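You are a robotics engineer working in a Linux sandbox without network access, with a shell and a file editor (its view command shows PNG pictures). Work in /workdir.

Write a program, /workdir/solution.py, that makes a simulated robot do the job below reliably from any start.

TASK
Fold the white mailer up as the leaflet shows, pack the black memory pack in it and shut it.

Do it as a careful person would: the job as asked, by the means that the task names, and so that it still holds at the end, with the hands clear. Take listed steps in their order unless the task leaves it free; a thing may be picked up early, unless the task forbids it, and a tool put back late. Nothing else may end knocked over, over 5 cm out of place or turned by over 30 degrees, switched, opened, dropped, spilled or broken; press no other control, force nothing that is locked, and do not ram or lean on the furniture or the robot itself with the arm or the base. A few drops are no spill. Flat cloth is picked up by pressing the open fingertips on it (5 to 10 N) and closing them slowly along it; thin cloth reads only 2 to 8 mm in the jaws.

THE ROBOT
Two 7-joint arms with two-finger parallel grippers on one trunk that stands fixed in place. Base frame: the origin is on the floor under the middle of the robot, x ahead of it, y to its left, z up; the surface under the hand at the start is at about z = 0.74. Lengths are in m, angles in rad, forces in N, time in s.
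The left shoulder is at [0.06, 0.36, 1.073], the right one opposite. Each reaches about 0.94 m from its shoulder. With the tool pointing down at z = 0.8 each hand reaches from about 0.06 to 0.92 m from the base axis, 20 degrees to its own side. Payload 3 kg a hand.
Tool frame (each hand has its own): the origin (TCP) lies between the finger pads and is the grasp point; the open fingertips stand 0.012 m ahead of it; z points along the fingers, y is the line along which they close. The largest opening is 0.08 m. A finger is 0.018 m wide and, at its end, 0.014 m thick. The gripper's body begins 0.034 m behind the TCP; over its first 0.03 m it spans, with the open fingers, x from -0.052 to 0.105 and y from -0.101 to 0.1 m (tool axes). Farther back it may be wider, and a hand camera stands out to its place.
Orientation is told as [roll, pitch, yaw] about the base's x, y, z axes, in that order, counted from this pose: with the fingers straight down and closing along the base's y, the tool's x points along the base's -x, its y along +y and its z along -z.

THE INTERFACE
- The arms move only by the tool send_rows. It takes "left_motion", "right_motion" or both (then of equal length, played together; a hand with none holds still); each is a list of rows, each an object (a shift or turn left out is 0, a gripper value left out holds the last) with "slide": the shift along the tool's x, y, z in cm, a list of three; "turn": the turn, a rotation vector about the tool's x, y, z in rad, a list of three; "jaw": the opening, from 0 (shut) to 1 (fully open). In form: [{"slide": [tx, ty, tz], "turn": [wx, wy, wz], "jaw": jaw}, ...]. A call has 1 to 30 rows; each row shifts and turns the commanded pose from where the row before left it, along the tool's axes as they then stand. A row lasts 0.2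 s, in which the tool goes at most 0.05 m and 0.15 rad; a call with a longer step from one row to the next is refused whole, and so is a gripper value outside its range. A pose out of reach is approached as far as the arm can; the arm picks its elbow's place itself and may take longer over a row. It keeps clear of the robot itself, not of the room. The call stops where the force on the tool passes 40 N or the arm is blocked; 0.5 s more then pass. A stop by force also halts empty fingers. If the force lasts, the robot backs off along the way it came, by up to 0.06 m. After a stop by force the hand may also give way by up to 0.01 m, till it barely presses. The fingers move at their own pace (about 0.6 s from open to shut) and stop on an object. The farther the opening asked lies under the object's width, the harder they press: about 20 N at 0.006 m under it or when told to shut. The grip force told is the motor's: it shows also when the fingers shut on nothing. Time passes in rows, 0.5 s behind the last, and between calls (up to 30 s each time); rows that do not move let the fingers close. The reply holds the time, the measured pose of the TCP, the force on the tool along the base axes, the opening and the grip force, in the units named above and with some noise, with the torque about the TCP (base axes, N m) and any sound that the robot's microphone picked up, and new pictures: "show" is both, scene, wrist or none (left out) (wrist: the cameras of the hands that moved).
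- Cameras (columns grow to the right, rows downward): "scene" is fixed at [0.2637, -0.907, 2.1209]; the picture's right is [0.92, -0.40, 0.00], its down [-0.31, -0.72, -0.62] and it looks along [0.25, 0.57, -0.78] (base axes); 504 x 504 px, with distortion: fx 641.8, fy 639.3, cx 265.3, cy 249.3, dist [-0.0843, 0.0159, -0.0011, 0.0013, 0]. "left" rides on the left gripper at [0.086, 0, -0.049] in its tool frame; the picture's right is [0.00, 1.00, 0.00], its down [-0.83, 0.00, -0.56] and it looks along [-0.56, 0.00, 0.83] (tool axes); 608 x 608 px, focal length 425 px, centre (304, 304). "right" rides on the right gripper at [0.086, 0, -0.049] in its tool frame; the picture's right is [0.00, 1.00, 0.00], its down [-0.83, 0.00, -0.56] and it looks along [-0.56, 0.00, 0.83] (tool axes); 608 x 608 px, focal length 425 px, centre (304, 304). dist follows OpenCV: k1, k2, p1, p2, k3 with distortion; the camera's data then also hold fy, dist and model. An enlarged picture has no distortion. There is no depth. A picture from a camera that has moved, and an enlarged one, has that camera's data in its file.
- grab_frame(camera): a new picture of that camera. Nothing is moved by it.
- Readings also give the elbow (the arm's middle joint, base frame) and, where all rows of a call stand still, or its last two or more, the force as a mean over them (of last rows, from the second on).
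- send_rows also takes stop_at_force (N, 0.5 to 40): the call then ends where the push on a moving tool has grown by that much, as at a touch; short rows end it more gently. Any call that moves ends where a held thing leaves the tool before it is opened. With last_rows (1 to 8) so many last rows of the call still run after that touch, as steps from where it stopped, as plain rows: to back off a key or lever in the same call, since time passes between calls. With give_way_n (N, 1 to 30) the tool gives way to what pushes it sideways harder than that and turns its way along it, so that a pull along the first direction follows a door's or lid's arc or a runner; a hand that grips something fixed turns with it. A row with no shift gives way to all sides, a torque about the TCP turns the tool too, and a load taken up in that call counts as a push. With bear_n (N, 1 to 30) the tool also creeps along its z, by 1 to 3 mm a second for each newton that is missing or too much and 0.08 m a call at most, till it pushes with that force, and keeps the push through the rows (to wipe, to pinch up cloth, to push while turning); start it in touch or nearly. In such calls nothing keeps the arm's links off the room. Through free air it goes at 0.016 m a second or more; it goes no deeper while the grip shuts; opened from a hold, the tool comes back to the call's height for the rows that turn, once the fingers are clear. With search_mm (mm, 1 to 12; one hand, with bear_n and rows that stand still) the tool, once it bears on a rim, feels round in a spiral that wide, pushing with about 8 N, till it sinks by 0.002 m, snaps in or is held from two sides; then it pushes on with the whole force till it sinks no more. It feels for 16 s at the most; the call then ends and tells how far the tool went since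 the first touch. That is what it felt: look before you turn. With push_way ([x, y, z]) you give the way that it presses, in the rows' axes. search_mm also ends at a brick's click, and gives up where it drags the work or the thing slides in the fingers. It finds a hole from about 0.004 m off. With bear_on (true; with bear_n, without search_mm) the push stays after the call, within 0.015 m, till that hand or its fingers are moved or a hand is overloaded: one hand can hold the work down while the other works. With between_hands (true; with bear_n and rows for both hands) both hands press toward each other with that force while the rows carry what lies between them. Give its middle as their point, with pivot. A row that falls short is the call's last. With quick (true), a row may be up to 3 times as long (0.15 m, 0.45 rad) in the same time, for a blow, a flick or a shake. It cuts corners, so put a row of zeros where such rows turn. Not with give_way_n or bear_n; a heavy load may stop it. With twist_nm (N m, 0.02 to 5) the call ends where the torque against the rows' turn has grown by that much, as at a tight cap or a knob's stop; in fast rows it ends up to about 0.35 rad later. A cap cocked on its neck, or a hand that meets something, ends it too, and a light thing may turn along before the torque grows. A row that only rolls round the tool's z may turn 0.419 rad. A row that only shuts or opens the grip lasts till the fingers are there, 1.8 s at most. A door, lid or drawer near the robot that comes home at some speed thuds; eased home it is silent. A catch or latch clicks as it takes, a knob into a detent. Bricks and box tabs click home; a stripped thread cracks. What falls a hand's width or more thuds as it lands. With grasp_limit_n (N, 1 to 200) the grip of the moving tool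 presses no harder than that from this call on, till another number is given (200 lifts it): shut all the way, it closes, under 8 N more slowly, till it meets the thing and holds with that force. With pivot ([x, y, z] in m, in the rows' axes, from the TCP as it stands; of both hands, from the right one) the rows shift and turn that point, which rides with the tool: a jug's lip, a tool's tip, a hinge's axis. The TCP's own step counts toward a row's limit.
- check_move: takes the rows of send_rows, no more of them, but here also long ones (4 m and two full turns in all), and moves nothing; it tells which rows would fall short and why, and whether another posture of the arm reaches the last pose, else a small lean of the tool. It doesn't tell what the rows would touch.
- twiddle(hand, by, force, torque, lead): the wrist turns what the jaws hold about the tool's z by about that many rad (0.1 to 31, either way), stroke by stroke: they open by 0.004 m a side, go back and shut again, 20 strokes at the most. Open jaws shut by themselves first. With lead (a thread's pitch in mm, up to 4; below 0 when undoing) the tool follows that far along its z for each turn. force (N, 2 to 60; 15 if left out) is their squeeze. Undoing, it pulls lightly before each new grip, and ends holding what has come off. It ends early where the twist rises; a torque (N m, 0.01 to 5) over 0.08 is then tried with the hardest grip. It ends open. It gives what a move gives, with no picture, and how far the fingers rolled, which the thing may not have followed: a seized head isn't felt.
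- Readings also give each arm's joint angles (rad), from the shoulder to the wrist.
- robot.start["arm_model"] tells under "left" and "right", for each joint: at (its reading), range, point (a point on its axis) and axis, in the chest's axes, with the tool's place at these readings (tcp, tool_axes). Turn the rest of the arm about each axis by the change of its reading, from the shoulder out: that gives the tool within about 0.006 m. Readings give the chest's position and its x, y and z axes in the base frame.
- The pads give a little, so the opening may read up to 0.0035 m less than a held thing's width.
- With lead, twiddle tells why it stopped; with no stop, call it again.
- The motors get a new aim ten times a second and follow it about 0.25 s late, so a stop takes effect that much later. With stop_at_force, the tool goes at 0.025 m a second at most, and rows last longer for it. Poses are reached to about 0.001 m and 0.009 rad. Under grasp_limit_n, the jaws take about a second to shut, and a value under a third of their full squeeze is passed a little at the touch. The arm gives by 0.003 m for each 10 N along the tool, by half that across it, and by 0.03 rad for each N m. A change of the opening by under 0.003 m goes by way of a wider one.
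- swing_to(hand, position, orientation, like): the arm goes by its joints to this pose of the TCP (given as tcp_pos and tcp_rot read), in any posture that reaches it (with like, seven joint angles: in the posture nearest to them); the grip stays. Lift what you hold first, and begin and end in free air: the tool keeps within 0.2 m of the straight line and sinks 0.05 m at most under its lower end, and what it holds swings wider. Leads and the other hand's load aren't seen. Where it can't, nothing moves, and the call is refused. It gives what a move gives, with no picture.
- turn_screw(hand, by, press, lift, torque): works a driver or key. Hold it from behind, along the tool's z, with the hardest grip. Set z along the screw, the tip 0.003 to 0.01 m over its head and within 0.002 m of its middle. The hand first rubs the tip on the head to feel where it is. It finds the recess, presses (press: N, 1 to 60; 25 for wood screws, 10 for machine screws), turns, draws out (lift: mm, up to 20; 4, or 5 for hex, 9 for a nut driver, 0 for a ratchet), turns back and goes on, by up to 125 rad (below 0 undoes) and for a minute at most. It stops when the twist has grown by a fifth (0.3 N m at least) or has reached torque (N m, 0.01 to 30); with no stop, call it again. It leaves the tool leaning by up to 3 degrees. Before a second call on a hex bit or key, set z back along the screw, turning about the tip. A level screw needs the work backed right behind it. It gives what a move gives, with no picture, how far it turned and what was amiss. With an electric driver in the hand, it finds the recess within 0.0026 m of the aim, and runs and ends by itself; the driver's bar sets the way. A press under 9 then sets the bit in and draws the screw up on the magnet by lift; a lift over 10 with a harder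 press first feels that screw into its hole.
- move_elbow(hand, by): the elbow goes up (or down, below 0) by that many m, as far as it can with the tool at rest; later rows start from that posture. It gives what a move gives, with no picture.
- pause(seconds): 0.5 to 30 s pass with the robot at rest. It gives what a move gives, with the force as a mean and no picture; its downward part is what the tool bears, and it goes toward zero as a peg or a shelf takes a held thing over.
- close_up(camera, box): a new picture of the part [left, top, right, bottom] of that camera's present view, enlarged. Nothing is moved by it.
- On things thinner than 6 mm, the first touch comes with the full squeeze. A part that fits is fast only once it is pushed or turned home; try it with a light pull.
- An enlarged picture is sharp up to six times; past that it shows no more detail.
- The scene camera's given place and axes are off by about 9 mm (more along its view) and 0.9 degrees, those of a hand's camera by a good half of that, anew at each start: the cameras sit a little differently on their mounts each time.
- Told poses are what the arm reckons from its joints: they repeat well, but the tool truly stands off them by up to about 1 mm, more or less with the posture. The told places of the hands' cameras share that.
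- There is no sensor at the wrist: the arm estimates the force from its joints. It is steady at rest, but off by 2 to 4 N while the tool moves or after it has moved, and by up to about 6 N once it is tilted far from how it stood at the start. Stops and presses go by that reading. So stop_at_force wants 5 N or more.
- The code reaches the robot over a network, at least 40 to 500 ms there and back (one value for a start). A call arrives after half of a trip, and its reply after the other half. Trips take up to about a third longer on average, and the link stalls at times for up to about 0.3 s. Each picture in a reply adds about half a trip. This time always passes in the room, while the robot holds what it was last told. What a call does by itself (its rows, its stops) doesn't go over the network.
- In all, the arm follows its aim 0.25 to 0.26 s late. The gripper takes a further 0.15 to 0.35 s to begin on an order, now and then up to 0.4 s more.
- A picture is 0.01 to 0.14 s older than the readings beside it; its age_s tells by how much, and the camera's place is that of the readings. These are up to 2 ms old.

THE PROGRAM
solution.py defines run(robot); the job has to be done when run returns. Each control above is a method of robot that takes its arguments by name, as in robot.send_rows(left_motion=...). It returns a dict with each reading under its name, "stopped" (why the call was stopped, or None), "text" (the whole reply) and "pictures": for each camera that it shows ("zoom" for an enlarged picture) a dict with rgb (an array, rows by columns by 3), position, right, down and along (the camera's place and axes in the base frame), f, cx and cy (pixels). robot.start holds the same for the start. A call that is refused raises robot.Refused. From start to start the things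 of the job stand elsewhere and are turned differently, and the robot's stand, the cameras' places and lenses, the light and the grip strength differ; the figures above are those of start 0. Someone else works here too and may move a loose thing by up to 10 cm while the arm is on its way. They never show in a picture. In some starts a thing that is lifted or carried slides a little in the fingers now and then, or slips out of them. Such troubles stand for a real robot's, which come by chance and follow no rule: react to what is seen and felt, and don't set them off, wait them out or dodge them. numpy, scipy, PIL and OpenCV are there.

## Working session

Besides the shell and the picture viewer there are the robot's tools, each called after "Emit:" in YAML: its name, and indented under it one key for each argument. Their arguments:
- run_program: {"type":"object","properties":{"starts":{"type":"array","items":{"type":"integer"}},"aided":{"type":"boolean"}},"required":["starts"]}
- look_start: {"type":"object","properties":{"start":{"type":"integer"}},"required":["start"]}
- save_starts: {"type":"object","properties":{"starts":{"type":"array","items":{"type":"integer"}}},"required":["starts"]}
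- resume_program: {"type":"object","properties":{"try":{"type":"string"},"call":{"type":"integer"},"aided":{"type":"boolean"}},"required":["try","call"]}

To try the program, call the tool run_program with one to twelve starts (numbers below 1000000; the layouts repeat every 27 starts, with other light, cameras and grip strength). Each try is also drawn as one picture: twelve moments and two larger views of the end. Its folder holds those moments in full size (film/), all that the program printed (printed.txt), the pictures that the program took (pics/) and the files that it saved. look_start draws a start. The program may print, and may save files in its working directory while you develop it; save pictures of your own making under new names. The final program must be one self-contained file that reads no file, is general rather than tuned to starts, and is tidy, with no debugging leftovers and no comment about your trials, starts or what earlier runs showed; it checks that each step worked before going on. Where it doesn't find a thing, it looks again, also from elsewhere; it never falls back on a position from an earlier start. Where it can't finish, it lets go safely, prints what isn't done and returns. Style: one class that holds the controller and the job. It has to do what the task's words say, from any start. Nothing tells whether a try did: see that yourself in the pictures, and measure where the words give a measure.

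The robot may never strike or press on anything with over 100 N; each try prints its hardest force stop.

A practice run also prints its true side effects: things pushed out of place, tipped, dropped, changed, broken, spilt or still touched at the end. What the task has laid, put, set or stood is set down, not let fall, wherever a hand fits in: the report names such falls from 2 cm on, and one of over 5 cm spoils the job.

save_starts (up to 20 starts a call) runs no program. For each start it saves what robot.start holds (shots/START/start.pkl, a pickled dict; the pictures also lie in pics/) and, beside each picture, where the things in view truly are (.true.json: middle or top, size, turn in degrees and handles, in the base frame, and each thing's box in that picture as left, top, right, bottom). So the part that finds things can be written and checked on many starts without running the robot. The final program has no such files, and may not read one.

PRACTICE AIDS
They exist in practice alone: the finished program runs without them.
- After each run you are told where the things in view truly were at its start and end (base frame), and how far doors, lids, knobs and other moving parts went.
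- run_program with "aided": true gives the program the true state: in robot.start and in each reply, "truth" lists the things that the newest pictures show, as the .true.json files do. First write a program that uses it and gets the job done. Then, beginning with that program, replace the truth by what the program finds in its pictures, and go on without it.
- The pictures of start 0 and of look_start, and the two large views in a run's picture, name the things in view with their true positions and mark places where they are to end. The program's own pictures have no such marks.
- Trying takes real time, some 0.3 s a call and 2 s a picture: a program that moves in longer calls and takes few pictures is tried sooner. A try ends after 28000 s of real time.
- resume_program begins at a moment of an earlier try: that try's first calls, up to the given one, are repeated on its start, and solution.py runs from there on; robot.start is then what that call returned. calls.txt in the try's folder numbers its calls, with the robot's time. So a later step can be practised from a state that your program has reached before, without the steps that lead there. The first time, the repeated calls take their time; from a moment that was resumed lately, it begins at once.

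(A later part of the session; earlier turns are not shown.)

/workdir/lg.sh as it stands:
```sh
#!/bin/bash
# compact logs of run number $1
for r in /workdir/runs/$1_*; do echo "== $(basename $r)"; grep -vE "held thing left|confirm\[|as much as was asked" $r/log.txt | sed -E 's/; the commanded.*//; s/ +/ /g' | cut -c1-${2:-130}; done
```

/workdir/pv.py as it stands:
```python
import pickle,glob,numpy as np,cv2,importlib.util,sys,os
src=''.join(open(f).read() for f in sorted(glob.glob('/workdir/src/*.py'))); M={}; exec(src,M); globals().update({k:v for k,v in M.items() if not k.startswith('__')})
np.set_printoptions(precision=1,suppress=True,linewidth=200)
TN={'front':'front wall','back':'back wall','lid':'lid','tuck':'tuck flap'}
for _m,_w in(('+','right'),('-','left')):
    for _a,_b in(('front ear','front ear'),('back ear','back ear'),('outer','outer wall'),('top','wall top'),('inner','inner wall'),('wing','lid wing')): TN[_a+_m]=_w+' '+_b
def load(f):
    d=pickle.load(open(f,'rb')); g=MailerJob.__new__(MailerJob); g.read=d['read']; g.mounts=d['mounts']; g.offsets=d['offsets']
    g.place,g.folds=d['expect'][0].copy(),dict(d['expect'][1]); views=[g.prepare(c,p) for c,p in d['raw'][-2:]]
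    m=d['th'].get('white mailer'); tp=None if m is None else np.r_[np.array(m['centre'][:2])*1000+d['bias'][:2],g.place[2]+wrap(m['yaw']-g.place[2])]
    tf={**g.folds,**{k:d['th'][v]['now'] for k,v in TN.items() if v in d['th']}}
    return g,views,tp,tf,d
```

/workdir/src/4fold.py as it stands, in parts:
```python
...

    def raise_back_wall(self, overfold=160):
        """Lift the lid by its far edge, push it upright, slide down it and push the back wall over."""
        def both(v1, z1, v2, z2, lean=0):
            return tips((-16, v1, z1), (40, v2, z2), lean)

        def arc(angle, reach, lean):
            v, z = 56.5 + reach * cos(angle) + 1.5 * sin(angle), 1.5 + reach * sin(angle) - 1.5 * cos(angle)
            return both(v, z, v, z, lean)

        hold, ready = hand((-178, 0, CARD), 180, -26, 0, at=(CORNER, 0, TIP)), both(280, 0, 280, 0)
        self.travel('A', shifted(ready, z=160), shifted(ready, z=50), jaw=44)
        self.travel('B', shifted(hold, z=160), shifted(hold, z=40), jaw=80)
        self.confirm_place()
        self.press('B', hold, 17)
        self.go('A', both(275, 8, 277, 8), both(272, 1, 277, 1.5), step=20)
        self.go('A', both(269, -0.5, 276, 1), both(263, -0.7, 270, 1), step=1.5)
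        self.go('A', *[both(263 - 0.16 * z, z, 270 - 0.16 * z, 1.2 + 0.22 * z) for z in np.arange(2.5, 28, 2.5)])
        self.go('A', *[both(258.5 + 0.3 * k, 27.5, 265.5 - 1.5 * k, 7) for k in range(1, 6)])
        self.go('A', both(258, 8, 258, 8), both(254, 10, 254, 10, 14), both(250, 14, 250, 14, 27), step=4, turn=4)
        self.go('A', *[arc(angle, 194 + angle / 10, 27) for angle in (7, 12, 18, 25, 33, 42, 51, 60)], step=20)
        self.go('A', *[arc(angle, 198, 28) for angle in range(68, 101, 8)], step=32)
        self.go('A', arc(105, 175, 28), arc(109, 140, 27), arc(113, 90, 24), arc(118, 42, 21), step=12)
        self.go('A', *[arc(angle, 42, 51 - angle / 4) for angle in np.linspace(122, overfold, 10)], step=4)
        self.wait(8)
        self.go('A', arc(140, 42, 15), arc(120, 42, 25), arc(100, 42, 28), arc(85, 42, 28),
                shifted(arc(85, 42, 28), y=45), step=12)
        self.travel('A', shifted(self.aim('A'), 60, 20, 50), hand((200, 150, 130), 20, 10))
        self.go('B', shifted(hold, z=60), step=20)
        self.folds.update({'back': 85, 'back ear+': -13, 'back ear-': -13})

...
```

Emit:
run_program:
  starts: [305,280,281,284]

```text
start 305: the program ran to its end; ended at 976 s after 510 calls; force stops 0; side effects: none; picture: runs/051_start305/film.png
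truly, at the start (base frame, m): white mailer middle [0.532, -0.033, 0.741], turned -176.0 degrees; black memory pack middle [0.534, 0.125, 0.753], turned -132.0 degrees; white mailer inside top [0.532, -0.037, 0.743], turned -176.0 degrees; white dust washer middle [0.563, 0.412, 0.746], turned 90.0 degrees; microswitch middle [0.496, 0.428, 0.745], turned -93.0 degrees; steel stick middle [0.563, 0.486, 0.784], turned -90.0 degrees; microswitch middle [0.445, 0.427, 0.745], turned -97.0 degrees; red ball knob middle [0.639, 0.48, 0.758], turned 90.0 degrees; pink stick holder middle [0.563, 0.486, 0.747], turned -90.0 degrees; microswitch middle [0.495, 0.496, 0.745], turned -81.0 degrees; microswitch middle [0.444, 0.496, 0.745], turned -86.0 degrees; white mailer lid middle [0.544, -0.197, 0.741], turned to -0.0 degrees (shut 90.0, open 0.0); white mailer tuck flap middle [0.55, -0.275, 0.741], turned to 0.0 degrees (shut 90.0, open 0.0); white mailer left lid wing middle [0.645, -0.191, 0.741], turned to 0.0 degrees (shut 90.0, open 0.0); white mailer back wall middle [0.538, -0.116, 0.741], turned to -0.0 degrees (shut 90.0, open 0.0); white mailer right lid wing middle [0.443, -0.206, 0.741], turned to 0.0 degrees (shut 90.0, open 0.0)
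truly, at the end (base frame, m): white mailer middle [0.471, -0.001, 0.741], turned 179.0 degrees; white mailer right wall top middle [0.381, 0.0, 0.794], turned to 92.0 degrees (shut 90.0, open 0.0); white mailer lid middle [0.471, -0.002, 0.792], turned to 91.0 degrees (shut 90.0, open 0.0); white mailer front wall middle [0.472, 0.056, 0.768], turned to 88.9 degrees (shut 90.0, open 0.0); white mailer tuck flap middle [0.472, 0.052, 0.767], turned to 88.6 degrees (shut 90.0, open 0.0); white mailer back wall middle [0.471, -0.057, 0.768], turned to 91.4 degrees (shut 90.0, open 0.0); white mailer right front ear middle [0.382, 0.032, 0.767], turned to 89.5 degrees (shut 90.0, open 0.0); white mailer right lid wing middle [0.391, 0.0, 0.773], turned to 93.8 degrees (shut 90.0, open 0.0); white mailer right inner wall middle [0.385, 0.0, 0.768], turned to 87.2 degrees (shut 90.0, open 0.0); white mailer right outer wall middle [0.378, 0.0, 0.768], turned to 89.5 degrees (shut 90.0, open 0.0); white mailer left wall top middle [0.562, -0.003, 0.795], turned to 86.0 degrees (shut 90.0, open 0.0); white mailer left lid wing middle [0.553, -0.002, 0.773], turned to 91.1 degrees (shut 90.0, open 0.0); white mailer left inner wall middle [0.558, -0.003, 0.769], turned to 93.2 degrees (shut 90.0, open 0.0); white mailer left outer wall middle [0.565, -0.003, 0.768], turned to 89.5 degrees (shut 90.0, open 0.0); grey cloth tray middle [0.39, -0.442, 0.753], turned -90.0 degrees; microswitch middle [0.496, 0.428, 0.745], turned -93.0 degrees
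truly, parts that move: white mailer lid turns from 90 (shut) to 0 (open) degrees: -0 at the start, -4.4 to 91 on the way, 91 at the end; white mailer tuck flap turns from 90 (shut) to 0 (open) degrees: 0 at the start, 0 to 107.8 on the way, 88.6 at the end; white mailer left lid wing turns from 90 (shut) to 0 (open) degrees: 0 at the start, 0 to 158.6 on the way, 91.1 at the end; white mailer back wall turns from 90 (shut) to 0 (open) degrees: -0 at the start, -0 to 148.9 on the way, 91.4 at the end; white mailer right lid wing turns from 90 (shut) to 0 (open) degrees: 0 at the start, 0 to 158.1 on the way, 93.8 at the end; white mailer front wall turns from 90 (shut) to 0 (open) degrees: 0 at the start, -0.1 to 144.2 on the way, 88.9 at the end; white mailer right back ear turns from 90 (shut) to 0 (open) degrees: 0 at the start, -30.6 to 147.2 on the way, 89.5 at the end; white mailer right front ear turns from 90 (shut) to 0 (open) degrees: -0 at the start, -22.3 to 146.6 on the way, 89.5 at the end

start 280: the program ran to its end; ended at 905 s after 505 calls; force stops 0; side effects: none; picture: runs/051_start280/film.png
truly, at the start (base frame, m): white mailer middle [0.576, 0.022, 0.741], turned 162.0 degrees; black memory pack middle [0.431, 0.258, 0.753], turned 32.0 degrees; white mailer inside top [0.575, 0.018, 0.743], turned 162.0 degrees; white mailer right front ear middle [0.491, 0.135, 0.741], turned to -0.0 degrees (shut 90.0, open 0.0); white dust washer middle [0.563, 0.412, 0.746], turned 90.0 degrees; white mailer lid middle [0.526, -0.134, 0.741], turned to -0.0 degrees (shut 90.0, open 0.0); microswitch middle [0.496, 0.427, 0.745], turned -93.0 degrees; white mailer tuck flap middle [0.502, -0.209, 0.741], turned to -0.0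 degrees (shut 90.0, open 0.0); white mailer right lid wing middle [0.429, -0.105, 0.741], turned to 0.0 degrees (shut 90.0, open 0.0); white mailer front wall middle [0.601, 0.101, 0.741], turned to 0.0 degrees (shut 90.0, open 0.0); microswitch middle [0.445, 0.427, 0.745], turned -97.0 degrees; white mailer back wall middle [0.55, -0.057, 0.741], turned to -0.0 degrees (shut 90.0, open 0.0); steel stick middle [0.563, 0.486, 0.784], turned -90.0 degrees; white mailer left lid wing middle [0.622, -0.166, 0.741], turned to 0.0 degrees (shut 90.0, open 0.0); white mailer right back ear middle [0.442, -0.021, 0.741], turned to 0.0 degrees (shut 90.0, open 0.0); pink stick holder middle [0.563, 0.486, 0.747], turned -90.0 degrees
truly, at the end (base frame, m): white mailer right wall top middle [0.409, -0.007, 0.794], turned to 91.9 degrees (shut 90.0, open 0.0); white mailer lid middle [0.5, -0.007, 0.792], turned to 91.0 degrees (shut 90.0, open 0.0); white mailer right front ear middle [0.409, 0.025, 0.767], turned to 89.5 degrees (shut 90.0, open 0.0); white mailer front wall middle [0.499, 0.05, 0.768], turned to 88.9 degrees (shut 90.0, open 0.0); white mailer tuck flap middle [0.499, 0.047, 0.767], turned to 88.6 degrees (shut 90.0, open 0.0); white mailer back wall middle [0.5, -0.062, 0.768], turned to 91.4 degrees (shut 90.0, open 0.0); white mailer right back ear middle [0.41, -0.038, 0.766], turned to 89.5 degrees (shut 90.0, open 0.0); white mailer right lid wing middle [0.418, -0.007, 0.773], turned to 91.0 degrees (shut 90.0, open 0.0); white mailer right inner wall middle [0.413, -0.007, 0.768], turned to 87.3 degrees (shut 90.0, open 0.0); white mailer right outer wall middle [0.406, -0.007, 0.768], turned to 89.5 degrees (shut 90.0, open 0.0); white mailer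 left wall top middle [0.59, -0.006, 0.795], turned to 86.9 degrees (shut 90.0, open 0.0); white mailer left lid wing middle [0.581, -0.006, 0.773], turned to 90.9 degrees (shut 90.0, open 0.0); white mailer left inner wall middle [0.586, -0.006, 0.769], turned to 92.3 degrees (shut 90.0, open 0.0); white mailer left outer wall middle [0.593, -0.006, 0.768], turned to 89.5 degrees (shut 90.0, open 0.0); grey cloth tray middle [0.39, -0.442, 0.753], turned -90.0 degrees; microswitch middle [0.445, 0.427, 0.745], turned -97.0 degrees
truly, parts that move: white mailer right front ear turns from 90 (shut) to 0 (open) degrees: -0 at the start, -24.3 to 152.1 on the way, 89.5 at the end; white mailer lid turns from 90 (shut) to 0 (open) degrees: -0 at the start, -3.8 to 91 on the way, 91 at the end; white mailer tuck flap turns from 90 (shut) to 0 (open) degrees: -0 at the start, -0 to 126.7 on the way, 88.6 at the end; white mailer right lid wing turns from 90 (shut) to 0 (open) degrees: 0 at the start, -0.1 to 159.9 on the way, 91 at the end; white mailer front wall turns from 90 (shut) to 0 (open) degrees: 0 at the start, 0 to 144.9 on the way, 88.9 at the end; white mailer back wall turns from 90 (shut) to 0 (open) degrees: -0 at the start, -0.1 to 148.1 on the way, 91.4 at the end; white mailer left lid wing turns from 90 (shut) to 0 (open) degrees: 0 at the start, 0 to 159.5 on the way, 90.9 at the end; white mailer right back ear turns from 90 (shut) to 0 (open) degrees: 0 at the start, -27.8 to 143.6 on the way, 89.5 at the end

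start 281: the program ran to its end; ended at 861 s after 485 calls; force stops 2, the hardest at 40 N; side effects: none; picture: runs/051_start281/film.png
truly, at the start (base frame, m): white mailer middle [0.524, -0.167, 0.741], turned 160.0 degrees; black memory pack middle [0.647, 0.034, 0.753], turned -32.0 degrees; white mailer inside top [0.523, -0.171, 0.743], turned 160.0 degrees; white mailer back wall middle [0.496, -0.245, 0.741], turned to -0.0 degrees (shut 90.0, open 0.0); white mailer lid middle [0.468, -0.322, 0.741], turned to -0.0 degrees (shut 90.0, open 0.0); white mailer left lid wing middle [0.563, -0.358, 0.741], turned to 0.0 degrees (shut 90.0, open 0.0); white mailer right lid wing middle [0.372, -0.288, 0.741], turned to 0.0 degrees (shut 90.0, open 0.0); white mailer left back ear middle [0.604, -0.283, 0.741], turned to 0.0 degrees (shut 90.0, open 0.0); white mailer right back ear middle [0.389, -0.205, 0.741], turned to 0.0 degrees (shut 90.0, open 0.0); white mailer tuck flap middle [0.441, -0.395, 0.741], turned to -0.0 degrees (shut 90.0, open 0.0); steel stick middle [0.613, 0.286, 0.784], turned -90.0 degrees; white mailer left outer wall middle [0.637, -0.209, 0.741], turned to -0.0 degrees (shut 90.0, open 0.0); white mailer right outer wall middle [0.412, -0.126, 0.741], turned to -0.0 degrees (shut 90.0, open 0.0); white dust washer middle [0.613, 0.212, 0.746], turned 90.0 degrees; red ball knob middle [0.689, 0.28, 0.758], turned 90.0 degrees; white mailer left wall top middle [0.665, -0.219, 0.741], turned to 0.0 degrees (shut 90.0, open 0.0)
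truly, at the end (base frame, m): white mailer middle [0.541, -0.205, 0.741], turned -180.0 degrees; white mailer right wall top middle [0.451, -0.205, 0.794], turned to 91.5 degrees (shut 90.0, open 0.0); white mailer lid middle [0.541, -0.205, 0.792], turned to 91.0 degrees (shut 90.0, open 0.0); white mailer right front ear middle [0.451, -0.173, 0.767], turned to 89.5 degrees (shut 90.0, open 0.0); white mailer front wall middle [0.541, -0.148, 0.768], turned to 89.0 degrees (shut 90.0, open 0.0); white mailer tuck flap middle [0.541, -0.151, 0.767], turned to 88.6 degrees (shut 90.0, open 0.0); white mailer right lid wing middle [0.46, -0.205, 0.773], turned to 92.4 degrees (shut 90.0, open 0.0); white mailer back wall middle [0.541, -0.261, 0.768], turned to 91.4 degrees (shut 90.0, open 0.0); white mailer right back ear middle [0.451, -0.236, 0.766], turned to 89.5 degrees (shut 90.0, open 0.0); white mailer right inner wall middle [0.455, -0.205, 0.768], turned to 87.8 degrees (shut 90.0, open 0.0); white mailer right outer wall middle [0.448, -0.205, 0.768], turned to 89.5 degrees (shut 90.0, open 0.0); white mailer left wall top middle [0.631, -0.205, 0.795], turned to 86.3 degrees (shut 90.0, open 0.0); white mailer left lid wing middle [0.623, -0.204, 0.773], turned to 90.6 degrees (shut 90.0, open 0.0); white mailer left inner wall middle [0.628, -0.205, 0.769], turned to 92.9 degrees (shut 90.0, open 0.0); white mailer left outer wall middle [0.635, -0.205, 0.768], turned to 89.5 degrees (shut 90.0, open 0.0); grey cloth tray middle [0.44, -0.642, 0.753], turned -90.0 degrees
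truly, parts that move: white mailer back wall turns from 90 (shut) to 0 (open) degrees: -0 at the start, -0 to 147.6 on the way, 91.4 at the end; white mailer lid turns from 90 (shut) to 0 (open) degrees: -0 at the start, -4.3 to 91 on the way, 91 at the end; white mailer left lid wing turns from 90 (shut) to 0 (open) degrees: 0 at the start, 0 to 159.5 on the way, 90.6 at the end; white mailer right lid wing turns from 90 (shut) to 0 (open) degrees: 0 at the start, 0 to 160.3 on the way, 92.4 at the end; white mailer left back ear turns from 90 (shut) to 0 (open) degrees: 0 at the start, -27.3 to 142 on the way, 89.5 at the end; white mailer right back ear turns from 90 (shut) to 0 (open) degrees: 0 at the start, -27.3 to 146.3 on the way, 89.5 at the end; white mailer tuck flap turns from 90 (shut) to 0 (open) degrees: -0 at the start, -0 to 122.3 on the way, 88.6 at the end; white mailer left outer wall turns from 90 (shut) to 0 (open) degrees: -0 at the start, -2.9 to 90.6 on the way, 89.5 at the end

start 284: the program ran to its end; ended at 1075 s after 511 calls; force stops 0; side effects: none; picture: runs/051_start284/film.png
truly, at the start (base frame, m): white mailer middle [0.628, -0.258, 0.741], turned 46.0 degrees; black memory pack middle [0.788, 0.005, 0.753], turned 179.0 degrees; white mailer inside top [0.625, -0.255, 0.743], turned 46.0 degrees; white mailer left front ear middle [0.607, -0.397, 0.741], turned to -0.0 degrees (shut 90.0, open 0.0); white mailer left wall top middle [0.523, -0.366, 0.741], turned to 0.0 degrees (shut 90.0, open 0.0); white mailer left inner wall middle [0.503, -0.387, 0.741], turned to 0.0 degrees (shut 90.0, open 0.0); white mailer left outer wall middle [0.544, -0.345, 0.741], turned to -0.0 degrees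 (shut 90.0, open 0.0); white mailer right lid wing middle [0.579, -0.07, 0.741], turned to 0.0 degrees (shut 90.0, open 0.0); white mailer left back ear middle [0.489, -0.284, 0.741], turned to 0.0 degrees (shut 90.0, open 0.0); white mailer right back ear middle [0.649, -0.119, 0.741], turned to 0.0 degrees (shut 90.0, open 0.0); white dust washer middle [0.713, 0.212, 0.746], turned 90.0 degrees; microswitch middle [0.646, 0.228, 0.745], turned -93.0 degrees; white mailer front wall middle [0.687, -0.316, 0.741], turned to 0.0 degrees (shut 90.0, open 0.0); microswitch middle [0.595, 0.228, 0.745], turned -97.0 degrees; white mailer right inner wall middle [0.752, -0.129, 0.741], turned to 0.0 degrees (shut 90.0, open 0.0); white mailer right wall top middle [0.732, -0.151, 0.741], turned to 0.0 degrees (shut 90.0, open 0.0)
truly, at the end (base frame, m): white mailer right wall top middle [0.485, -0.208, 0.794], turned to 92.5 degrees (shut 90.0, open 0.0); white mailer lid middle [0.575, -0.208, 0.792], turned to 91.0 degrees (shut 90.0, open 0.0); white mailer right front ear middle [0.485, -0.175, 0.767], turned to 89.5 degrees (shut 90.0, open 0.0); white mailer front wall middle [0.575, -0.151, 0.768], turned to 89.0 degrees (shut 90.0, open 0.0); white mailer tuck flap middle [0.575, -0.154, 0.767], turned to 88.6 degrees (shut 90.0, open 0.0); white mailer right lid wing middle [0.494, -0.208, 0.773], turned to 92.3 degrees (shut 90.0, open 0.0); white mailer right back ear middle [0.485, -0.239, 0.766], turned to 89.5 degrees (shut 90.0, open 0.0); white mailer back wall middle [0.575, -0.264, 0.768], turned to 91.4 degrees (shut 90.0, open 0.0); white mailer right inner wall middle [0.489, -0.208, 0.768], turned to 86.7 degrees (shut 90.0, open 0.0); white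 mailer right outer wall middle [0.481, -0.208, 0.768], turned to 89.5 degrees (shut 90.0, open 0.0); white mailer left wall top middle [0.665, -0.209, 0.795], turned to 85.3 degrees (shut 90.0, open 0.0); white mailer left inner wall middle [0.661, -0.209, 0.769], turned to 93.9 degrees (shut 90.0, open 0.0); white mailer left outer wall middle [0.669, -0.209, 0.768], turned to 89.5 degrees (shut 90.0, open 0.0); grey cloth tray middle [0.54, -0.642, 0.753], turned -90.0 degrees; microswitch middle [0.595, 0.228, 0.745], turned -97.0 degrees
truly, parts that move: white mailer left front ear turns from 90 (shut) to 0 (open) degrees: -0 at the start, -18.2 to 150.6 on the way, 89.5 at the end; white mailer left wall top turns from 90 (shut) to 0 (open) degrees: 0 at the start, -0.4 to 86.9 on the way, 85.3 at the end; white mailer left inner wall turns from 90 (shut) to 0 (open) degrees: 0 at the start, 0 to 120.4 on the way, 93.9 at the end; white mailer left outer wall turns from 90 (shut) to 0 (open) degrees: -0 at the start, -2.4 to 90.6 on the way, 89.5 at the end; white mailer right lid wing turns from 90 (shut) to 0 (open) degrees: 0 at the start, 0 to 161.8 on the way, 92.3 at the end; white mailer left back ear turns from 90 (shut) to 0 (open) degrees: 0 at the start, -27.8 to 146.4 on the way, 89.5 at the end; white mailer right back ear turns from 90 (shut) to 0 (open) degrees: 0 at the start, -27.8 to 147.5 on the way, 89.5 at the end; white mailer front wall turns from 90 (shut) to 0 (open) degrees: 0 at the start, -0.1 to 142.7 on the way, 89 at the end
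```

```bash
cd /workdir; ./lg.sh 051 150 | grep -vE "cal True" | head -200
```

```text
== 051_start280
site [495. -13.] edge 326.0 lid 695.0
 [33] pack [431. 259.6 31.3] 
 [36] pack [431.1 259.3 31.5] 
 [48] pack [566. 316.5 180. ] 
[65] 98s [495.6 -12.9 191.4] [0.98] clicks 0 
[116] 197s Raising the front wall [498.5 -17.2 191.6] [0.97] clicks 0 front 86
[131] 220s Turning the mailer [495. -13.3 224.8] [0.97] clicks 0 
[158] 280s Raising the back wall [492.8 -10.3 224. ] [0.97] clicks 0 back -0
[185] 338s Raising the back wall [489.3 -6.2 222.6] [0.91] clicks 0 back 85
[200] 360s Turning the mailer [495.4 -14.6 270.2] [0.98] clicks 0 
[224] 411s Folding the ears in [496.5 -13.8 270.5] [0.99] clicks 0 fe+ 90 be+ 85
[248] 465s Folding the ears in [495.2 -13.8 270.1] [0.99] clicks 0 fe- 88 be- 87
[273] 508s Raising a side flap [495.6 -16.2 270.2] [0.99] clicks 0 o- 42
 [298] lock_side_wall:1024 heard: click, click
[315] 574s Building a side wall [495.1 -16.7 270.2] [0.96] clicks 2 o- 89
[340] 617s Raising a side flap [495.6 -15.7 269.9] [0.95] clicks 2 o+ 43
 [358] lock_side_wall:1024 heard: click, click
[375] 674s Building a side wall [496.5 -15.9 269.7] [0.95] clicks 2 o+ 90
 [379] pack [566. 315.5 180. ] 
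 [382] pack [566. 316. 180.] 
[396] 706s Putting the pack in [496.6 -16. 269.7] [0.94] clicks 2 
 [400] pack [500.5 -18. 180. ] 
[404] 714s Putting the pack in [496.6 -15.8 269.7] [0.93] clicks 2 
[429] 758s Folding a wing in [496.4 -16.4 269.5] [0.94] clicks 2 w+ 91
[454] 804s Folding a wing in [495.8 -16.8 268.9] [0.94] clicks 2 w- 92
[469] 830s Turning the mailer [496.5 -10.9 179.9] [0.94] clicks 2 
[505] 905s Shutting the lid [499.4 -6.7 180. ] [1.0] clicks 2 lid 90
The mailer is folded, packed and shut.
== 051_start281
site [ 539. -213.] edge 374.0 lid 565.0
 [34] pack [646.9 33.5 147.8] 
 [37] pack [723.4 0.6 145.2] 
 [40] pack [722.7 0.7 145.1] 
 [52] pack [608.5 117. 180. ] 
 [60] turn_blank:786 stopped in row 11 (right hand): JOLT at 40 N 
 [61] turn_blank:786 stopped in row 7 (right hand): JOLT at 40 N 
[69] 100s [ 538.6 -212.4 191.6] [0.99] clicks 0 
[121] 194s Raising the front wall [ 539.6 -216.5 191.5] [0.98] clicks 0 front 85
[135] 216s Turning the mailer [ 538. -210.5 225. ] [0.98] clicks 0 
[161] 273s Raising the back wall [ 534.4 -207.4 223.9] [0.96] clicks 0 back 87
[175] 294s Turning the mailer [ 536.2 -212. 269.8] [0.99] clicks 0 
[198] 345s Folding the ears in [ 533.2 -211.9 269.7] [0.99] clicks 0 fe+ 86 be+ 85
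[222] 398s Folding the ears in [ 533.3 -212. 269.8] [1.0] clicks 0 fe- 90 be- 84
[247] 441s Raising a side flap [ 533.9 -213.9 269.9] [0.98] clicks 0 o- 42
 [276] lock_side_wall:1024 heard: click, click
[292] 519s Building a side wall [ 534.4 -214.8 270.1] [0.98] clicks 2 o- 89
[317] 564s Raising a side flap [ 533.4 -214.3 270.4] [0.96] clicks 2 o+ 42
 [335] lock_side_wall:1021 heard: click, click
[354] 623s Building a side wall [ 531.8 -215.7 270.4] [0.97] clicks 2 o+ 90
 [358] pack [609. 116.5 180. ] 
 [361] pack [609.5 117. 180. ] 
[375] 655s Putting the pack in [ 531.8 -215.7 270.4] [0.97] clicks 2 
 [379] pack [ 535.5 -215.5 180. ] 
[383] 664s Putting the pack in [ 531.7 -215.6 270.4] [0.97] clicks 2 
[408] 707s Folding a wing in [ 530. -216.1 270.6] [0.97] clicks 2 w+ 93
[434] 756s Folding a wing in [ 529.3 -215.5 270.8] [0.97] clicks 2 w- 92
[450] 784s Turning the mailer [ 539.2 -212.6 179.9] [0.97] clicks 2 
[485] 861s Shutting the lid [ 541.1 -205.7 180.2] [0.98] clicks 2 lid 90
The mailer is folded, packed and shut.
== 051_start284
site [ 555. -217.] edge 470.0 lid 633.0
 [33] pack [787. 4. 178.5] 
 [36] pack [789.5 5.2 178.5] 
 [48] pack [624. 110.5 180. ] 
[64] 117s [ 632. -204.8 99.8] [0.98] clicks 0 
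[80] 150s [ 560.7 -201. 182.9] [0.98] clicks 0 
[96] 183s [ 555.2 -216.7 192. ] [0.98] clicks 0 
[148] 293s Raising the front wall [ 558.3 -225.1 191.3] [0.94] clicks 0 front 84
[162] 320s Turning the mailer [ 553.6 -218. 224.1] [0.95] clicks 0 
[188] 385s Raising the back wall [ 551.4 -214.9 223.5] [0.8] clicks 0 back 87
[202] 411s Turning the mailer [ 552.6 -218.3 268.9] [0.96] clicks 0 
[225] 469s Folding the ears in [ 550.3 -219.8 268. ] [0.98] clicks 0 fe+ 87 be+ 85
[249] 532s Folding the ears in [ 548.8 -221.4 267.2] [0.97] clicks 0 fe- 90 be- 86
[274] 582s Raising a side flap [ 547.7 -223.5 266.5] [0.96] clicks 0 o- 42
 [301] lock_side_wall:1024 heard: click, click
[317] 669s Building a side wall [ 547.3 -225.3 265.8] [0.98] clicks 2 o- 90
[342] 719s Raising a side flap [ 545.1 -226.6 264.7] [0.88] clicks 2 o+ 44
 [362] lock_side_wall:1024 heard: click, click
[379] 790s Building a side wall [ 544.6 -228.9 264.1] [0.95] clicks 2 o+ 89
 [383] pack [625. 111. 180.] 
 [386] pack [627. 112.5 180. ] 
[400] 828s Putting the pack in [ 544.6 -228.6 264. ] [0.95] clicks 2 
 [404] pack [ 547.5 -232.8 174.3] 
[408] 840s Putting the pack in [ 544.8 -228.6 264.1] [0.97] clicks 2 
[433] 895s Folding a wing in [ 542.6 -229.8 263.4] [0.89] clicks 2 w+ 95
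[459] 953s Folding a wing in [ 541.8 -229.6 262.6] [0.93] clicks 2 w- 93
[474] 985s Turning the mailer [ 576.8 -217. 179.9] [0.92] clicks 2 
[511] 1074s Shutting the lid [ 577. -208.7 179.5] [0.97] clicks 2 lid 90
The mailer is folded, packed and shut.
== 051_start305
site [475. -13.] edge 326.0 lid 521.0
 [33] pack [534.3 123.8 48.3] 
 [36] pack [534.4 124.9 48.4] 
 [48] pack [544. 317.5 180. ] 
[65] 107s [ 475.6 -12.8 -167. ] [0.98] clicks 0 
[116] 208s Raising the front wall [ 477.1 -14.1 -167.1] [0.78] clicks 0 front 85
[130] 232s Turning the mailer [ 473.3 -9.4 -135. ] [0.84] clicks 0 
[157] 294s Raising the back wall [ 470.1 -5. -136.1] [0.78] clicks 0 back 88
[172] 321s Turning the mailer [471.5 -11.1 -90.3] [0.91] clicks 0 
[195] 374s Folding the ears in [469. -10.6 -90.3] [0.97] clicks 0 fe+ 87 be+ 86
[219] 433s Folding the ears in [467.5 -10.9 -90.2] [0.9] clicks 0 fe- 89 be- 83
[244] 478s Raising a side flap [466.8 -11.7 -90. ] [0.82] clicks 0 o- 42
Building a side wall: the inner wall is caught.
[277] 539s Building a side wall [466.6 -11. -90.1] [0.83] clicks 0 o- 53
 [304] lock_side_wall:1024 heard: click, click
[320] 617s Building a side wall [467. -10.9 -90.3] [0.92] clicks 2 o- 89
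[345] 664s Raising a side flap [464.9 -10.3 -90.1] [0.9] clicks 2 o+ 43
 [363] lock_side_wall:1021 heard: click, click
[381] 728s Building a side wall [466.2 -9.8 -90. ] [0.89] clicks 2 o+ 89
 [385] pack [544. 318. 180.] 
 [388] pack [545. 318. 180.] 
[402] 763s Putting the pack in [465.5 -10. -90.2] [0.89] clicks 2 
 [406] pack [469.5 -8.5 180. ] 
[410] 773s Putting the pack in [466.7 -9.7 -90. ] [0.85] clicks 2 
[435] 819s Folding a wing in [464.1 -10. -89.8] [0.89] clicks 2 w+ 94
[460] 866s Folding a wing in [463.3 -9.8 -90.3] [0.89] clicks 2 w- 92
[475] 895s Turning the mailer [ 471.1 -9.3 -180. ] [0.94] clicks 2 
[510] 975s Shutting the lid [ 470.5 -1.1 -180.8] [0.95] clicks 2 lid 90
The mailer is folded, packed and shut.
```

View /workdir/runs/051_start284/film.png

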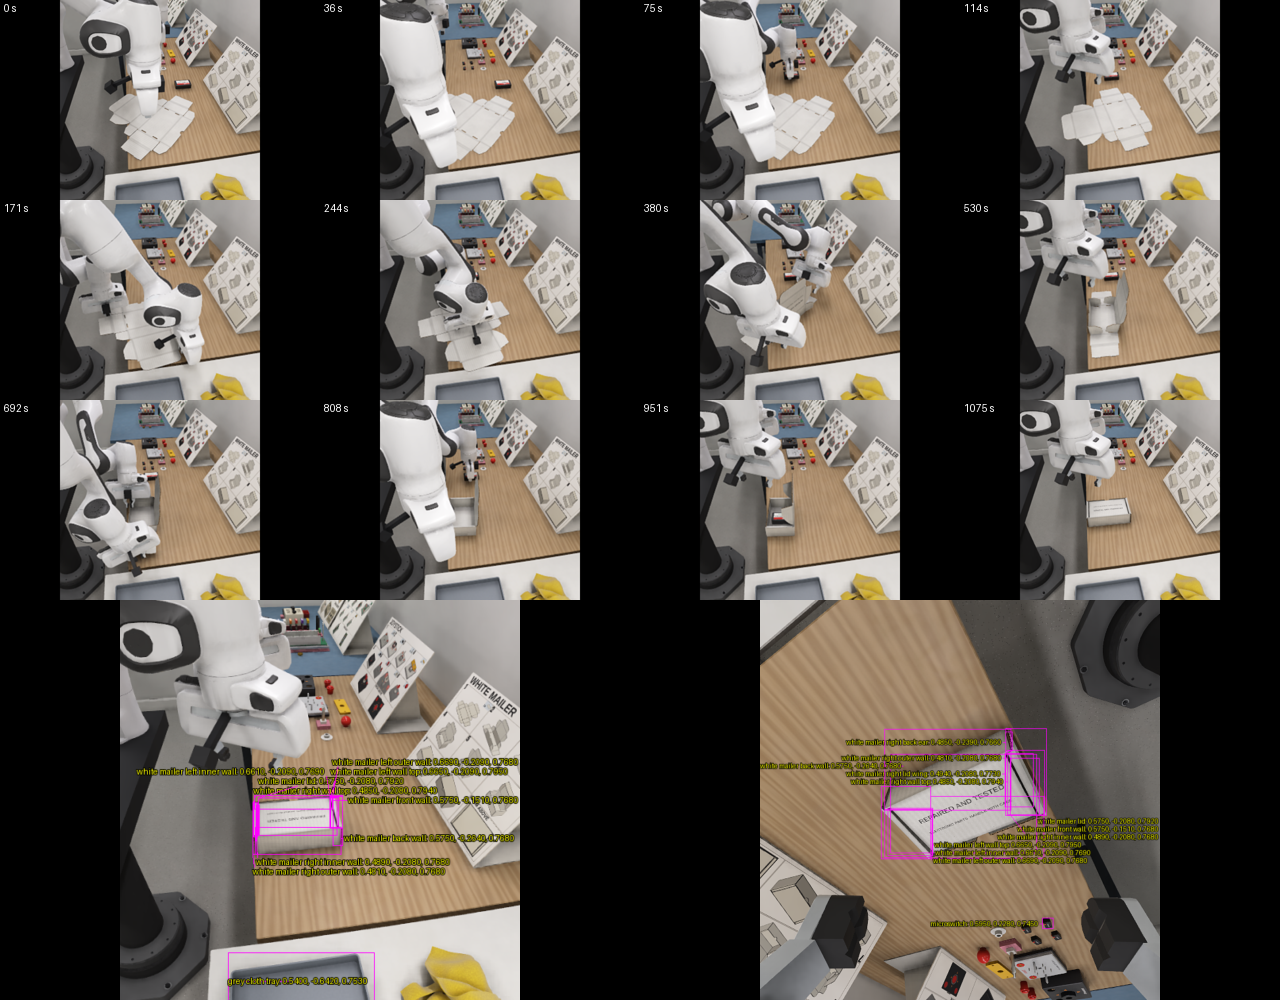

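```bash
cd /workdir && awk '$1>=252 && $1<=272' runs/051_start305/trace.txt | sed -E 's/ q \[.*//; s/ +/ /g' | cut -c1-150; echo; awk '$1>=281 && $1<=300' runs/051_start280/trace.txt | sed -E 's/ q \[.*//; s/ +/ /g' | cut -c1-150; grep -h "held thing" runs/051_start305/log.txt runs/051_start280/log.txt| cut -c1-110
```

```text
252 493 roll_inner_wall:996 A[210.8 -3.7 56. ] F[ 2. -1. -2.] j43.9 g0 B[-57.4 -57.2 25.3] F[-1. -0. 16.] j2.9 g34
253 496 roll_inner_wall:997 A[128.7 -3.7 82.3] F[ 1. -0. -3.] j43.6 g0 B[-57.4 -57.2 25.2] F[-2. -1. 15.] j2.9 g34
254 499 roll_inner_wall:998 A[86.7 -3.7 68.9] F[ 5. 0. -1.] j43.6 g0 B[-57.4 -57.1 25.2] F[ 1. 0. 16.] j2.9 g34
255 504 roll_inner_wall:999 A[73.5 -4. 16.3] F[-2. 0. -1.] j43.9 g0 B[-57.4 -57. 25.2] F[-0. -0. 16.] j2.9 g34
256 505 lock_side_wall:1018 A[77.7 -4.9 15.5] F[-9. -1. 0.] j34.6 g6 B[-56.3 -57.2 25. ] F[ 1. -1. 16.] j2.9 g34
257 507 lock_side_wall:1018 A[83.5 -3.7 16.4] F[-2. 1. -1.] j24.8 g3 B[-54.7 -56.7 25.3] F[5. 1. 0.] j2.9 g35
258 509 lock_side_wall:1018 A[83.5 -4.2 15.9] F[-3. -1. -0.] j24.5 g2 B[-55.2 -56.6 25.1] F[ 9. 3. 12.] j2.9 g34
259 510 lock_side_wall:1018 A[83.3 -4.1 16. ] F[ 1. -1. -1.] j24.5 g1 B[-55.4 -56.8 25.2] F[ 2. -1. 4.] j2.9 g34
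260 511 lock_side_wall:1018 A[83.7 -4.3 16. ] F[-0. 1. -4.] j24.5 g2 B[-55.5 -56.9 25.1] F[ 8. 2. 13.] j2.9 g34
261 512 lock_side_wall:1018 A[83.2 -4.6 16.7] F[-1. -0. -2.] j24.1 g2 B[-55.7 -56.9 25.2] F[ 6. 2. 13.] j2.9 g35
262 513 lock_side_wall:1018 A[87.2 -3.7 16.2] F[-3. -2. 2.] j13.0 g6 B[-57.1 -56.6 25.3] F[ 4. 1. -0.] j2.9 g34
263 515 lock_side_wall:1018 A[85.8 -3.9 16.9] F[ 1. -1. 1.] j16.6 g1 B[-56.3 -57.1 25.4] F[ 3. 1. 13.] j2.9 g34
264 516 lock_side_wall:1018 A[86.2 -4.5 16.6] F[-1. -0. -1.] j16.2 g1 B[-57.3 -57. 25.1] F[ 1. 1. 14.] j2.9 g34
265 518 lock_side_wall:1018 A[88.3 -4.6 17. ] F[-1. -1. -1.] j24.8 g3 B[-57.1 -57.1 25.1] F[ 1. -0. 15.] j2.9 g34
266 520 let_go:1162 A[88.4 -4.2 17.5] F[-2. -1. -1.] j45.4 g0 B[-57. -57.1 25.1] F[ 3. -0. 14.] j2.9 g34
267 522 let_go:1163 A[89. -4. 87.4] F[ 2. -1. -2.] j45.4 g0 B[-57. -57.1 25.1] F[ 2. -0. 14.] j2.9 g34
268 524 let_go:1164 A[357.7 2.1 259.6] F[-1. -1. -1.] j45.4 g0 B[-57. -57.1 25.1] F[ 1. 0. 14.] j2.9 g34
269 526 straighten:272 A[358.5 3.2 259.7] F[ 1. 1. -1.] j45.4 g0 B[-57. -57.1 25.1] F[ 1. 1. 15.] j2.9 g34
270 528 let_go:1162 A[358.5 3.3 259.7] F[-0. 0. -2.] j45.4 g0 B[-57.2 -57.2 25.2] F[-0. 2. -0.] j22.7 g0
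271 530 let_go:1163 A[358.5 3.2 259.8] F[-1. -0. -2.] j45.4 g0 B[-83.7 -58.6 84.4] F[1. 0. 0.] j22.7 g0
272 533 let_go:1164 A[358.5 3.2 259.8] F[-1. -1. -2.] j45.4 g0 B[-330.9 2.8 259.6] F[ 2. 1. -1.] j22.7 g0

281 521 roll_inner_wall:996 A[211.3 -3.4 56.8] F[ 0. 0. -0.] j44.1 g0 B[-56.9 -57.5 25.5] F[-4. -3. 16.] j2.9 g23
282 524 roll_inner_wall:997 A[128.4 -4.2 82.4] F[ 2. 1. -1.] j43.9 g0 B[-56.8 -57.2 25.5] F[-3. -4. 16.] j2.9 g23
283 527 roll_inner_wall:998 A[86.2 -3.7 68.6] F[1. 3. 2.] j43.9 g0 B[-56.8 -57. 25.5] F[-3. -3. 14.] j2.9 g23
284 532 roll_inner_wall:999 A[74.2 -3.5 17.2] F[1. 1. 3.] j44.8 g2 B[-56.8 -56.9 25.4] F[-4. -1. 14.] j2.9 g22
285 533 lock_side_wall:1018 A[80.6 -3.1 16.6] F[-2. -1. 3.] j34.4 g0 B[-56.9 -56.9 25.4] F[-3. 0. 1.] j2.9 g23
286 534 lock_side_wall:1018 A[80.8 -3.2 16.4] F[-3. -0. 2.] j34.4 g1 B[-57. -56.9 25.4] F[-0. 0. 14.] j2.9 g23
287 536 lock_side_wall:1018 A[78.9 -3.8 17.3] F[1. 1. 3.] j34.4 g1 B[-57.1 -57. 25.4] F[-1. 0. 13.] j2.9 g24
288 537 lock_side_wall:1018 A[83.6 -4. 16.8] F[-0. 1. 2.] j24.3 g3 B[-57.8 -57.1 25.5] F[-2. 0. 12.] j2.9 g23
289 538 lock_side_wall:1018 A[86.5 -4. 17. ] F[-3. 2. 2.] j17.9 g9 B[-57.9 -57.1 25.5] F[-1. -0. 13.] j2.9 g23
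290 539 lock_side_wall:1018 A[89.6 -4.3 17. ] F[-2. -0. 4.] j11.6 g5 B[-57.7 -57.1 25.5] F[-1. 0. 1.] j2.9 g23
291 540 lock_side_wall:1018 A[89.2 -4.4 17.2] F[-1. 0. 3.] j14.4 g0 B[-57.3 -57.2 25.5] F[-1. -0. -1.] j2.9 g23
292 542 lock_side_wall:1018 A[90. -4.3 17.1] F[2. 1. 2.] j11.8 g2 B[-57.3 -56.9 25.4] F[-1. -2. 15.] j2.9 g23
293 543 lock_side_wall:1018 A[89.9 -4.3 17.1] F[2. 1. 2.] j11.8 g2 B[-57.4 -56.9 25.4] F[-1. -3. 15.] j2.9 g23
294 544 lock_side_wall:1021 A[90. -3.2 13.1] F[-2. 0. 2.] j11.0 g1 B[-57.5 -56.8 25.5] F[-2. -1. 1.] j2.9 g23
295 546 lock_side_wall:1021 A[90.3 -3.2 13. ] F[-2. 1. 2.] j11.0 g1 B[-57.3 -56.9 25.4] F[-2. -2. 14.] j2.9 g23
296 547 lock_side_wall:1021 A[90. -3. 12.4] F[ 4. -5. 20.] j11.6 g3 B[-57.4 -56.9 25.4] F[-1. -1. 14.] j2.9 g23
297 548 lock_side_wall:1023 A[91.1 -3. 12. ] F[ 6. -4. 22.] j8.9 g23 B[-57.3 -56.8 25.4] F[-2. -1. 13.] j2.9 g23
298 551 lock_side_wall:1024 A[90.3 -2.8 10.9] F[ 4. -4. 23.] j10.6 g3 B[-57.4 -56.8 25.3] F[-2. -2. 15.] j2.9 g23
299 554 lock_side_wall:1028 A[90.9 -3.1 11.2] F[-0. 1. 1.] j39.9 g0 B[-57.5 -56.8 25.3] F[-1. -2. 16.] j2.9 g23
300 555 lock_side_wall:1029 A[90.9 -3.8 65.6] F[-2. 2. 1.] j39.9 g0 B[-57.5 -56.8 25.2] F[-1. -1. 15.] j2.9 g23
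   [257] lock_side_wall:1018 stopped in row 3 (left hand): the held thing left the tool; the commanded pose is
   [259] lock_side_wall:1018 stopped in row 1 (left hand): the held thing left the tool; the commanded pose is
   [262] lock_side_wall:1018 stopped in row 3 (left hand): the held thing left the tool; the commanded pose is
   [292] lock_side_wall:1018 stopped in row 3 (left hand): the held thing left the tool; the commanded pose is
   [296] lock_side_wall:1018 stopped in row 2 (left hand): the held thing left the tool; the commanded pose is
   [360] lock_side_wall:1018 stopped in row 2 (right hand): the held thing left the tool; the commanded pose i
   [495] shut_lid:1127 stopped in row 2 (left hand): the held thing left the tool; the commanded pose is now t
   [285] lock_side_wall:1018 stopped in row 3 (left hand): the held thing left the tool; the commanded pose is
   [290] lock_side_wall:1018 stopped in row 2 (left hand): the held thing left the tool; the commanded pose is
   [291] lock_side_wall:1018 stopped in row 2 (left hand): the held thing left the tool; the commanded pose is
   [294] lock_side_wall:1021 stopped in row 5 (left hand): the held thing left the tool; the commanded pose is
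   [488] shut_lid:1127 stopped in row 2 (left hand): the held thing left the tool; the commanded pose is now t
   [490] shut_lid:1127 stopped in row 2 (left hand): the held thing left the tool; the commanded pose is now t
```

```bash
cd /workdir && for r in 280 281 305 284; do echo $r; grep -E "raise_back_wall" runs/051_start$r/trace.txt | sed -E 's/ q \[.*//; s/ +/ /g; s/raise_back_wall//; s/ j[0-9.]+ g[0-9]+//g' | awk '$3!=":918" && $3!=":919"' | cut -c1-120 | sed -n '4,11p'; done; cat ov.py | head -30; cat pt.py | head -40
```

```text
280
140 233 :921 A[ 13.1 288.8 50.1] F[1. 2. 1.] B[-170. 1.2 6.9] F[ 2. 2. 14.]
141 235 :922 A[ 12.4 283.7 0.6] F[0. 2. 0.] B[-170. 1.2 6.9] F[ 2. 1. 14.]
142 237 :923 A[ 12.2 278.1 1. ] F[1. 8. 2.] B[-170.1 1. 6.9] F[ 2. 1. 14.]
143 240 :924 A[ 12.3 272.8 17.9] F[ 2. 5. -1.] B[-170.5 0.6 6.8] F[ 1. -0. 17.]
144 241 :925 A[ 14.5 270.1 16.9] F[ 4. 5. -0.] B[-170.7 0.5 6.8] F[ 1. -0. 16.]
145 244 :926 A[ 12.5 258.2 9.9] F[ 2. 2. -0.] B[-170.9 0.4 6.8] F[ 1. -0. 15.]
146 248 :927 A[ 12.8 165.8 169.3] F[ 2. 3. -0.] B[-170.9 0.4 6.8] F[ 1. 1. 15.]
147 250 :928 A[ 12. 32.6 192.1] F[ 1. 2. -2.] B[-170.9 0.4 6.8] F[ 1. -1. 16.]
281
144 229 :921 A[ 12.1 288.9 50.4] F[-0. 1. 0.] B[-170.3 0.2 6.9] F[ 1. -3. 15.]
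145 230 :922 A[ 11.8 283.5 1.1] F[1. 2. 1.] B[-170.3 0.2 6.9] F[ 1. -3. 15.]
146 233 :923 A[ 11.5 277. 1.3] F[3. 7. 0.] B[-170.4 0.2 6.8] F[ 2. -4. 16.]
147 235 :924 A[ 11. 272.8 18.2] F[ 0. 6. -1.] B[-170.4 -0.2 6.8] F[ 1. -4. 15.]
148 237 :925 A[ 13.4 270.3 17.6] F[ 1. 7. -1.] B[-170.5 -0.3 6.8] F[ 1. -5. 16.]
149 240 :926 A[ 13.1 261.2 10.7] F[4. 7. 1.] B[-171.1 -0.7 6.7] F[ 0. -4. 15.]
150 244 :927 A[ 11. 165.9 170.2] F[ 1. 3. -1.] B[-171.1 -0.7 6.7] F[ 1. -4. 16.]
151 245 :928 A[ 12.1 31.8 193.2] F[1. 2. 0.] B[-171.2 -0.6 6.7] F[ 1. -3. 16.]
305
139 247 :921 A[ 11.8 287.4 50.7] F[ 0. -0. 1.] B[-170.2 0.2 6.3] F[ 2. -2. 16.]
140 249 :922 A[ 11.4 282.1 1.6] F[0. 1. 1.] B[-170.2 0.2 6.3] F[ 2. -3. 16.]
141 251 :923 A[ 12.6 277.7 1.7] F[1. 8. 1.] B[-170.5 -0.3 6.3] F[ 2. -4. 16.]
142 254 :924 A[ 11.6 273.3 17.8] F[-2. 5. -0.] B[-171. -1.1 6.3] F[ 2. -4. 16.]
143 255 :925 A[ 13.5 270. 18.1] F[ 1. 6. -0.] B[-171.2 -1.2 6.3] F[ 1. -4. 14.]
144 259 :926 A[ 13.1 261.1 10.7] F[2. 7. 1.] B[-172.1 -1.9 6. ] F[ 1. -6. 17.]
145 263 :927 A[ 11.4 164.7 170.2] F[ 0. 3. -0.] B[-172.1 -1.9 6. ] F[ 1. -4. 15.]
146 264 :928 A[ 12.3 30.9 193.4] F[-1. 1. 0.] B[-172.1 -1.9 6.1] F[ 1. -4. 15.]
284
171 336 :921 A[ 12.5 288.6 50.3] F[1. 2. 0.] B[-170.3 0.8 7.7] F[ 1. 0. 17.]
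172 338 :922 A[ 11.3 282.9 1.5] F[1. 2. 1.] B[-170.3 0.8 7.7] F[ 1. 0. 17.]
173 341 :923 A[ 12.2 277.5 1.4] F[-1. 7. 1.] B[-170.3 0.6 7.7] F[ 1. -0. 18.]
174 344 :924 A[ 12.2 272.5 18.1] F[-1. 6. -1.] B[-171. -0.3 7.5] F[-1. -2. 17.]
175 346 :925 A[ 13.9 270.1 17.9] F[2. 8. 1.] B[-171.2 -0.4 7.4] F[-0. -1. 17.]
176 349 :926 A[ 12.2 258.8 10.9] F[4. 6. 2.] B[-171.5 -0.5 7.4] F[-0. -5. 18.]
177 353 :927 A[ 11.8 166. 169.7] F[ 0. 3. -1.] B[-171.5 -0.5 7.4] F[ 0. -4. 17.]
178 356 :928 A[ 11.6 32.4 192.9] F[1. 4. 2.] B[-171.6 -0.4 7.4] F[-0. -3. 18.]
from pt import *
ims=[]
for f in sys.argv[1:]:
    g,views,tp,tf,d=load('runs/%s.pkl'%f)
    p,fo=g.fit(views,tp,tf,[k for k in('back','front') if tf[k]>20],reaches=(14,10,7,5,4,3))[:2]
    print(f,g.support(views,p,fo),p-tp,{k:round(v) for k,v in fo.items() if abs(v)>1})
    ims.append(draw(g,views,p,fo)[:,60:580])
cv2.imwrite('v/a.png',cv2.resize(np.hstack(ims),None,fx=1.25,fy=1.25,interpolation=cv2.INTER_CUBIC))
from pv import *
import time
FREE={'Raising the front wall':['front'],'Raising the back wall':['back'],'Turning the mailer':[],'':[],'Putting the pack in':[],'Shutting the lid':['lid','tuck']}
def draw(g,views,place,folds):
    out=[]
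    for v in views:
        im=np.clip(v['rgb'][:,:,::-1]*120,0,255).astype('u1').copy(); _,_,px,o,cut=g.outline(v,place,folds); off,f=g.edges(v,px,o,3)
        for p,a,c in zip(px,f,cut): cv2.circle(im,tuple(np.round(p).astype(int)),1,(0,255,0) if a else (0,0,255) if c else (255,0,0),-1)
        out.append(im[:540])
    return np.vstack(out)
if __name__=='__main__':
  for f in sys.argv[1:]:
    g,views,tp,tf,d=load(f); w=d['what']; e=dict(g.folds)
    if len(views)<2 or views[0]['camera']==views[1]['camera']: continue
    states=[{}]
    if 'front' in w: g.folds.update({'front ear+':-8,'front ear-':-8})
    if e['back']>20:
        for k in '+-':
            if abs(e['back ear'+k])<20: g.folds['back ear'+k]=-13
    if e['outer-']>80: g.folds.update(front=90,back=90)
    if w in FREE: free=FREE[w]
    elif 'ears' in w: free=[k for k in e if 'ear' in k and e[k]>20]
    elif 'wing' in w: free=[k for k in e if 'wing' in k and e[k]>20]
    else:
        m='+' if e['outer+']>20 and e['outer-']>80 or e['outer+']==45 else '-'; wall=[k+m for k in ('outer','top','inner')]; free=wall[:1]; states+=[dict(zip(wall,a)) for a in((0,0,0),(42,0,0),(40,40,62))]
    if 'lid' in w: states+=[{'lid':55,'tuck':55},{'lid':60,'tuck':0}]
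    if 'back' in w: states+=[{'back':0}]
    t=time.time(); p,fo=g.recognise(views,g.place,states,free); t=time.time()-t
    print(f[9:-4].replace('/dump',' '),w[:14].ljust(14),'%.1fs'%t,'r%d w%d'%g.support(views,p,fo),p-tp if tp is not None else '?',' '.join('%s %.0f/%.0f'%(k,fo[k],tf[k]) for k in fo if abs(fo[k]-tf[k])>4 or (k in free and abs(e[k]-tf[k])>8)),flush=True)
```

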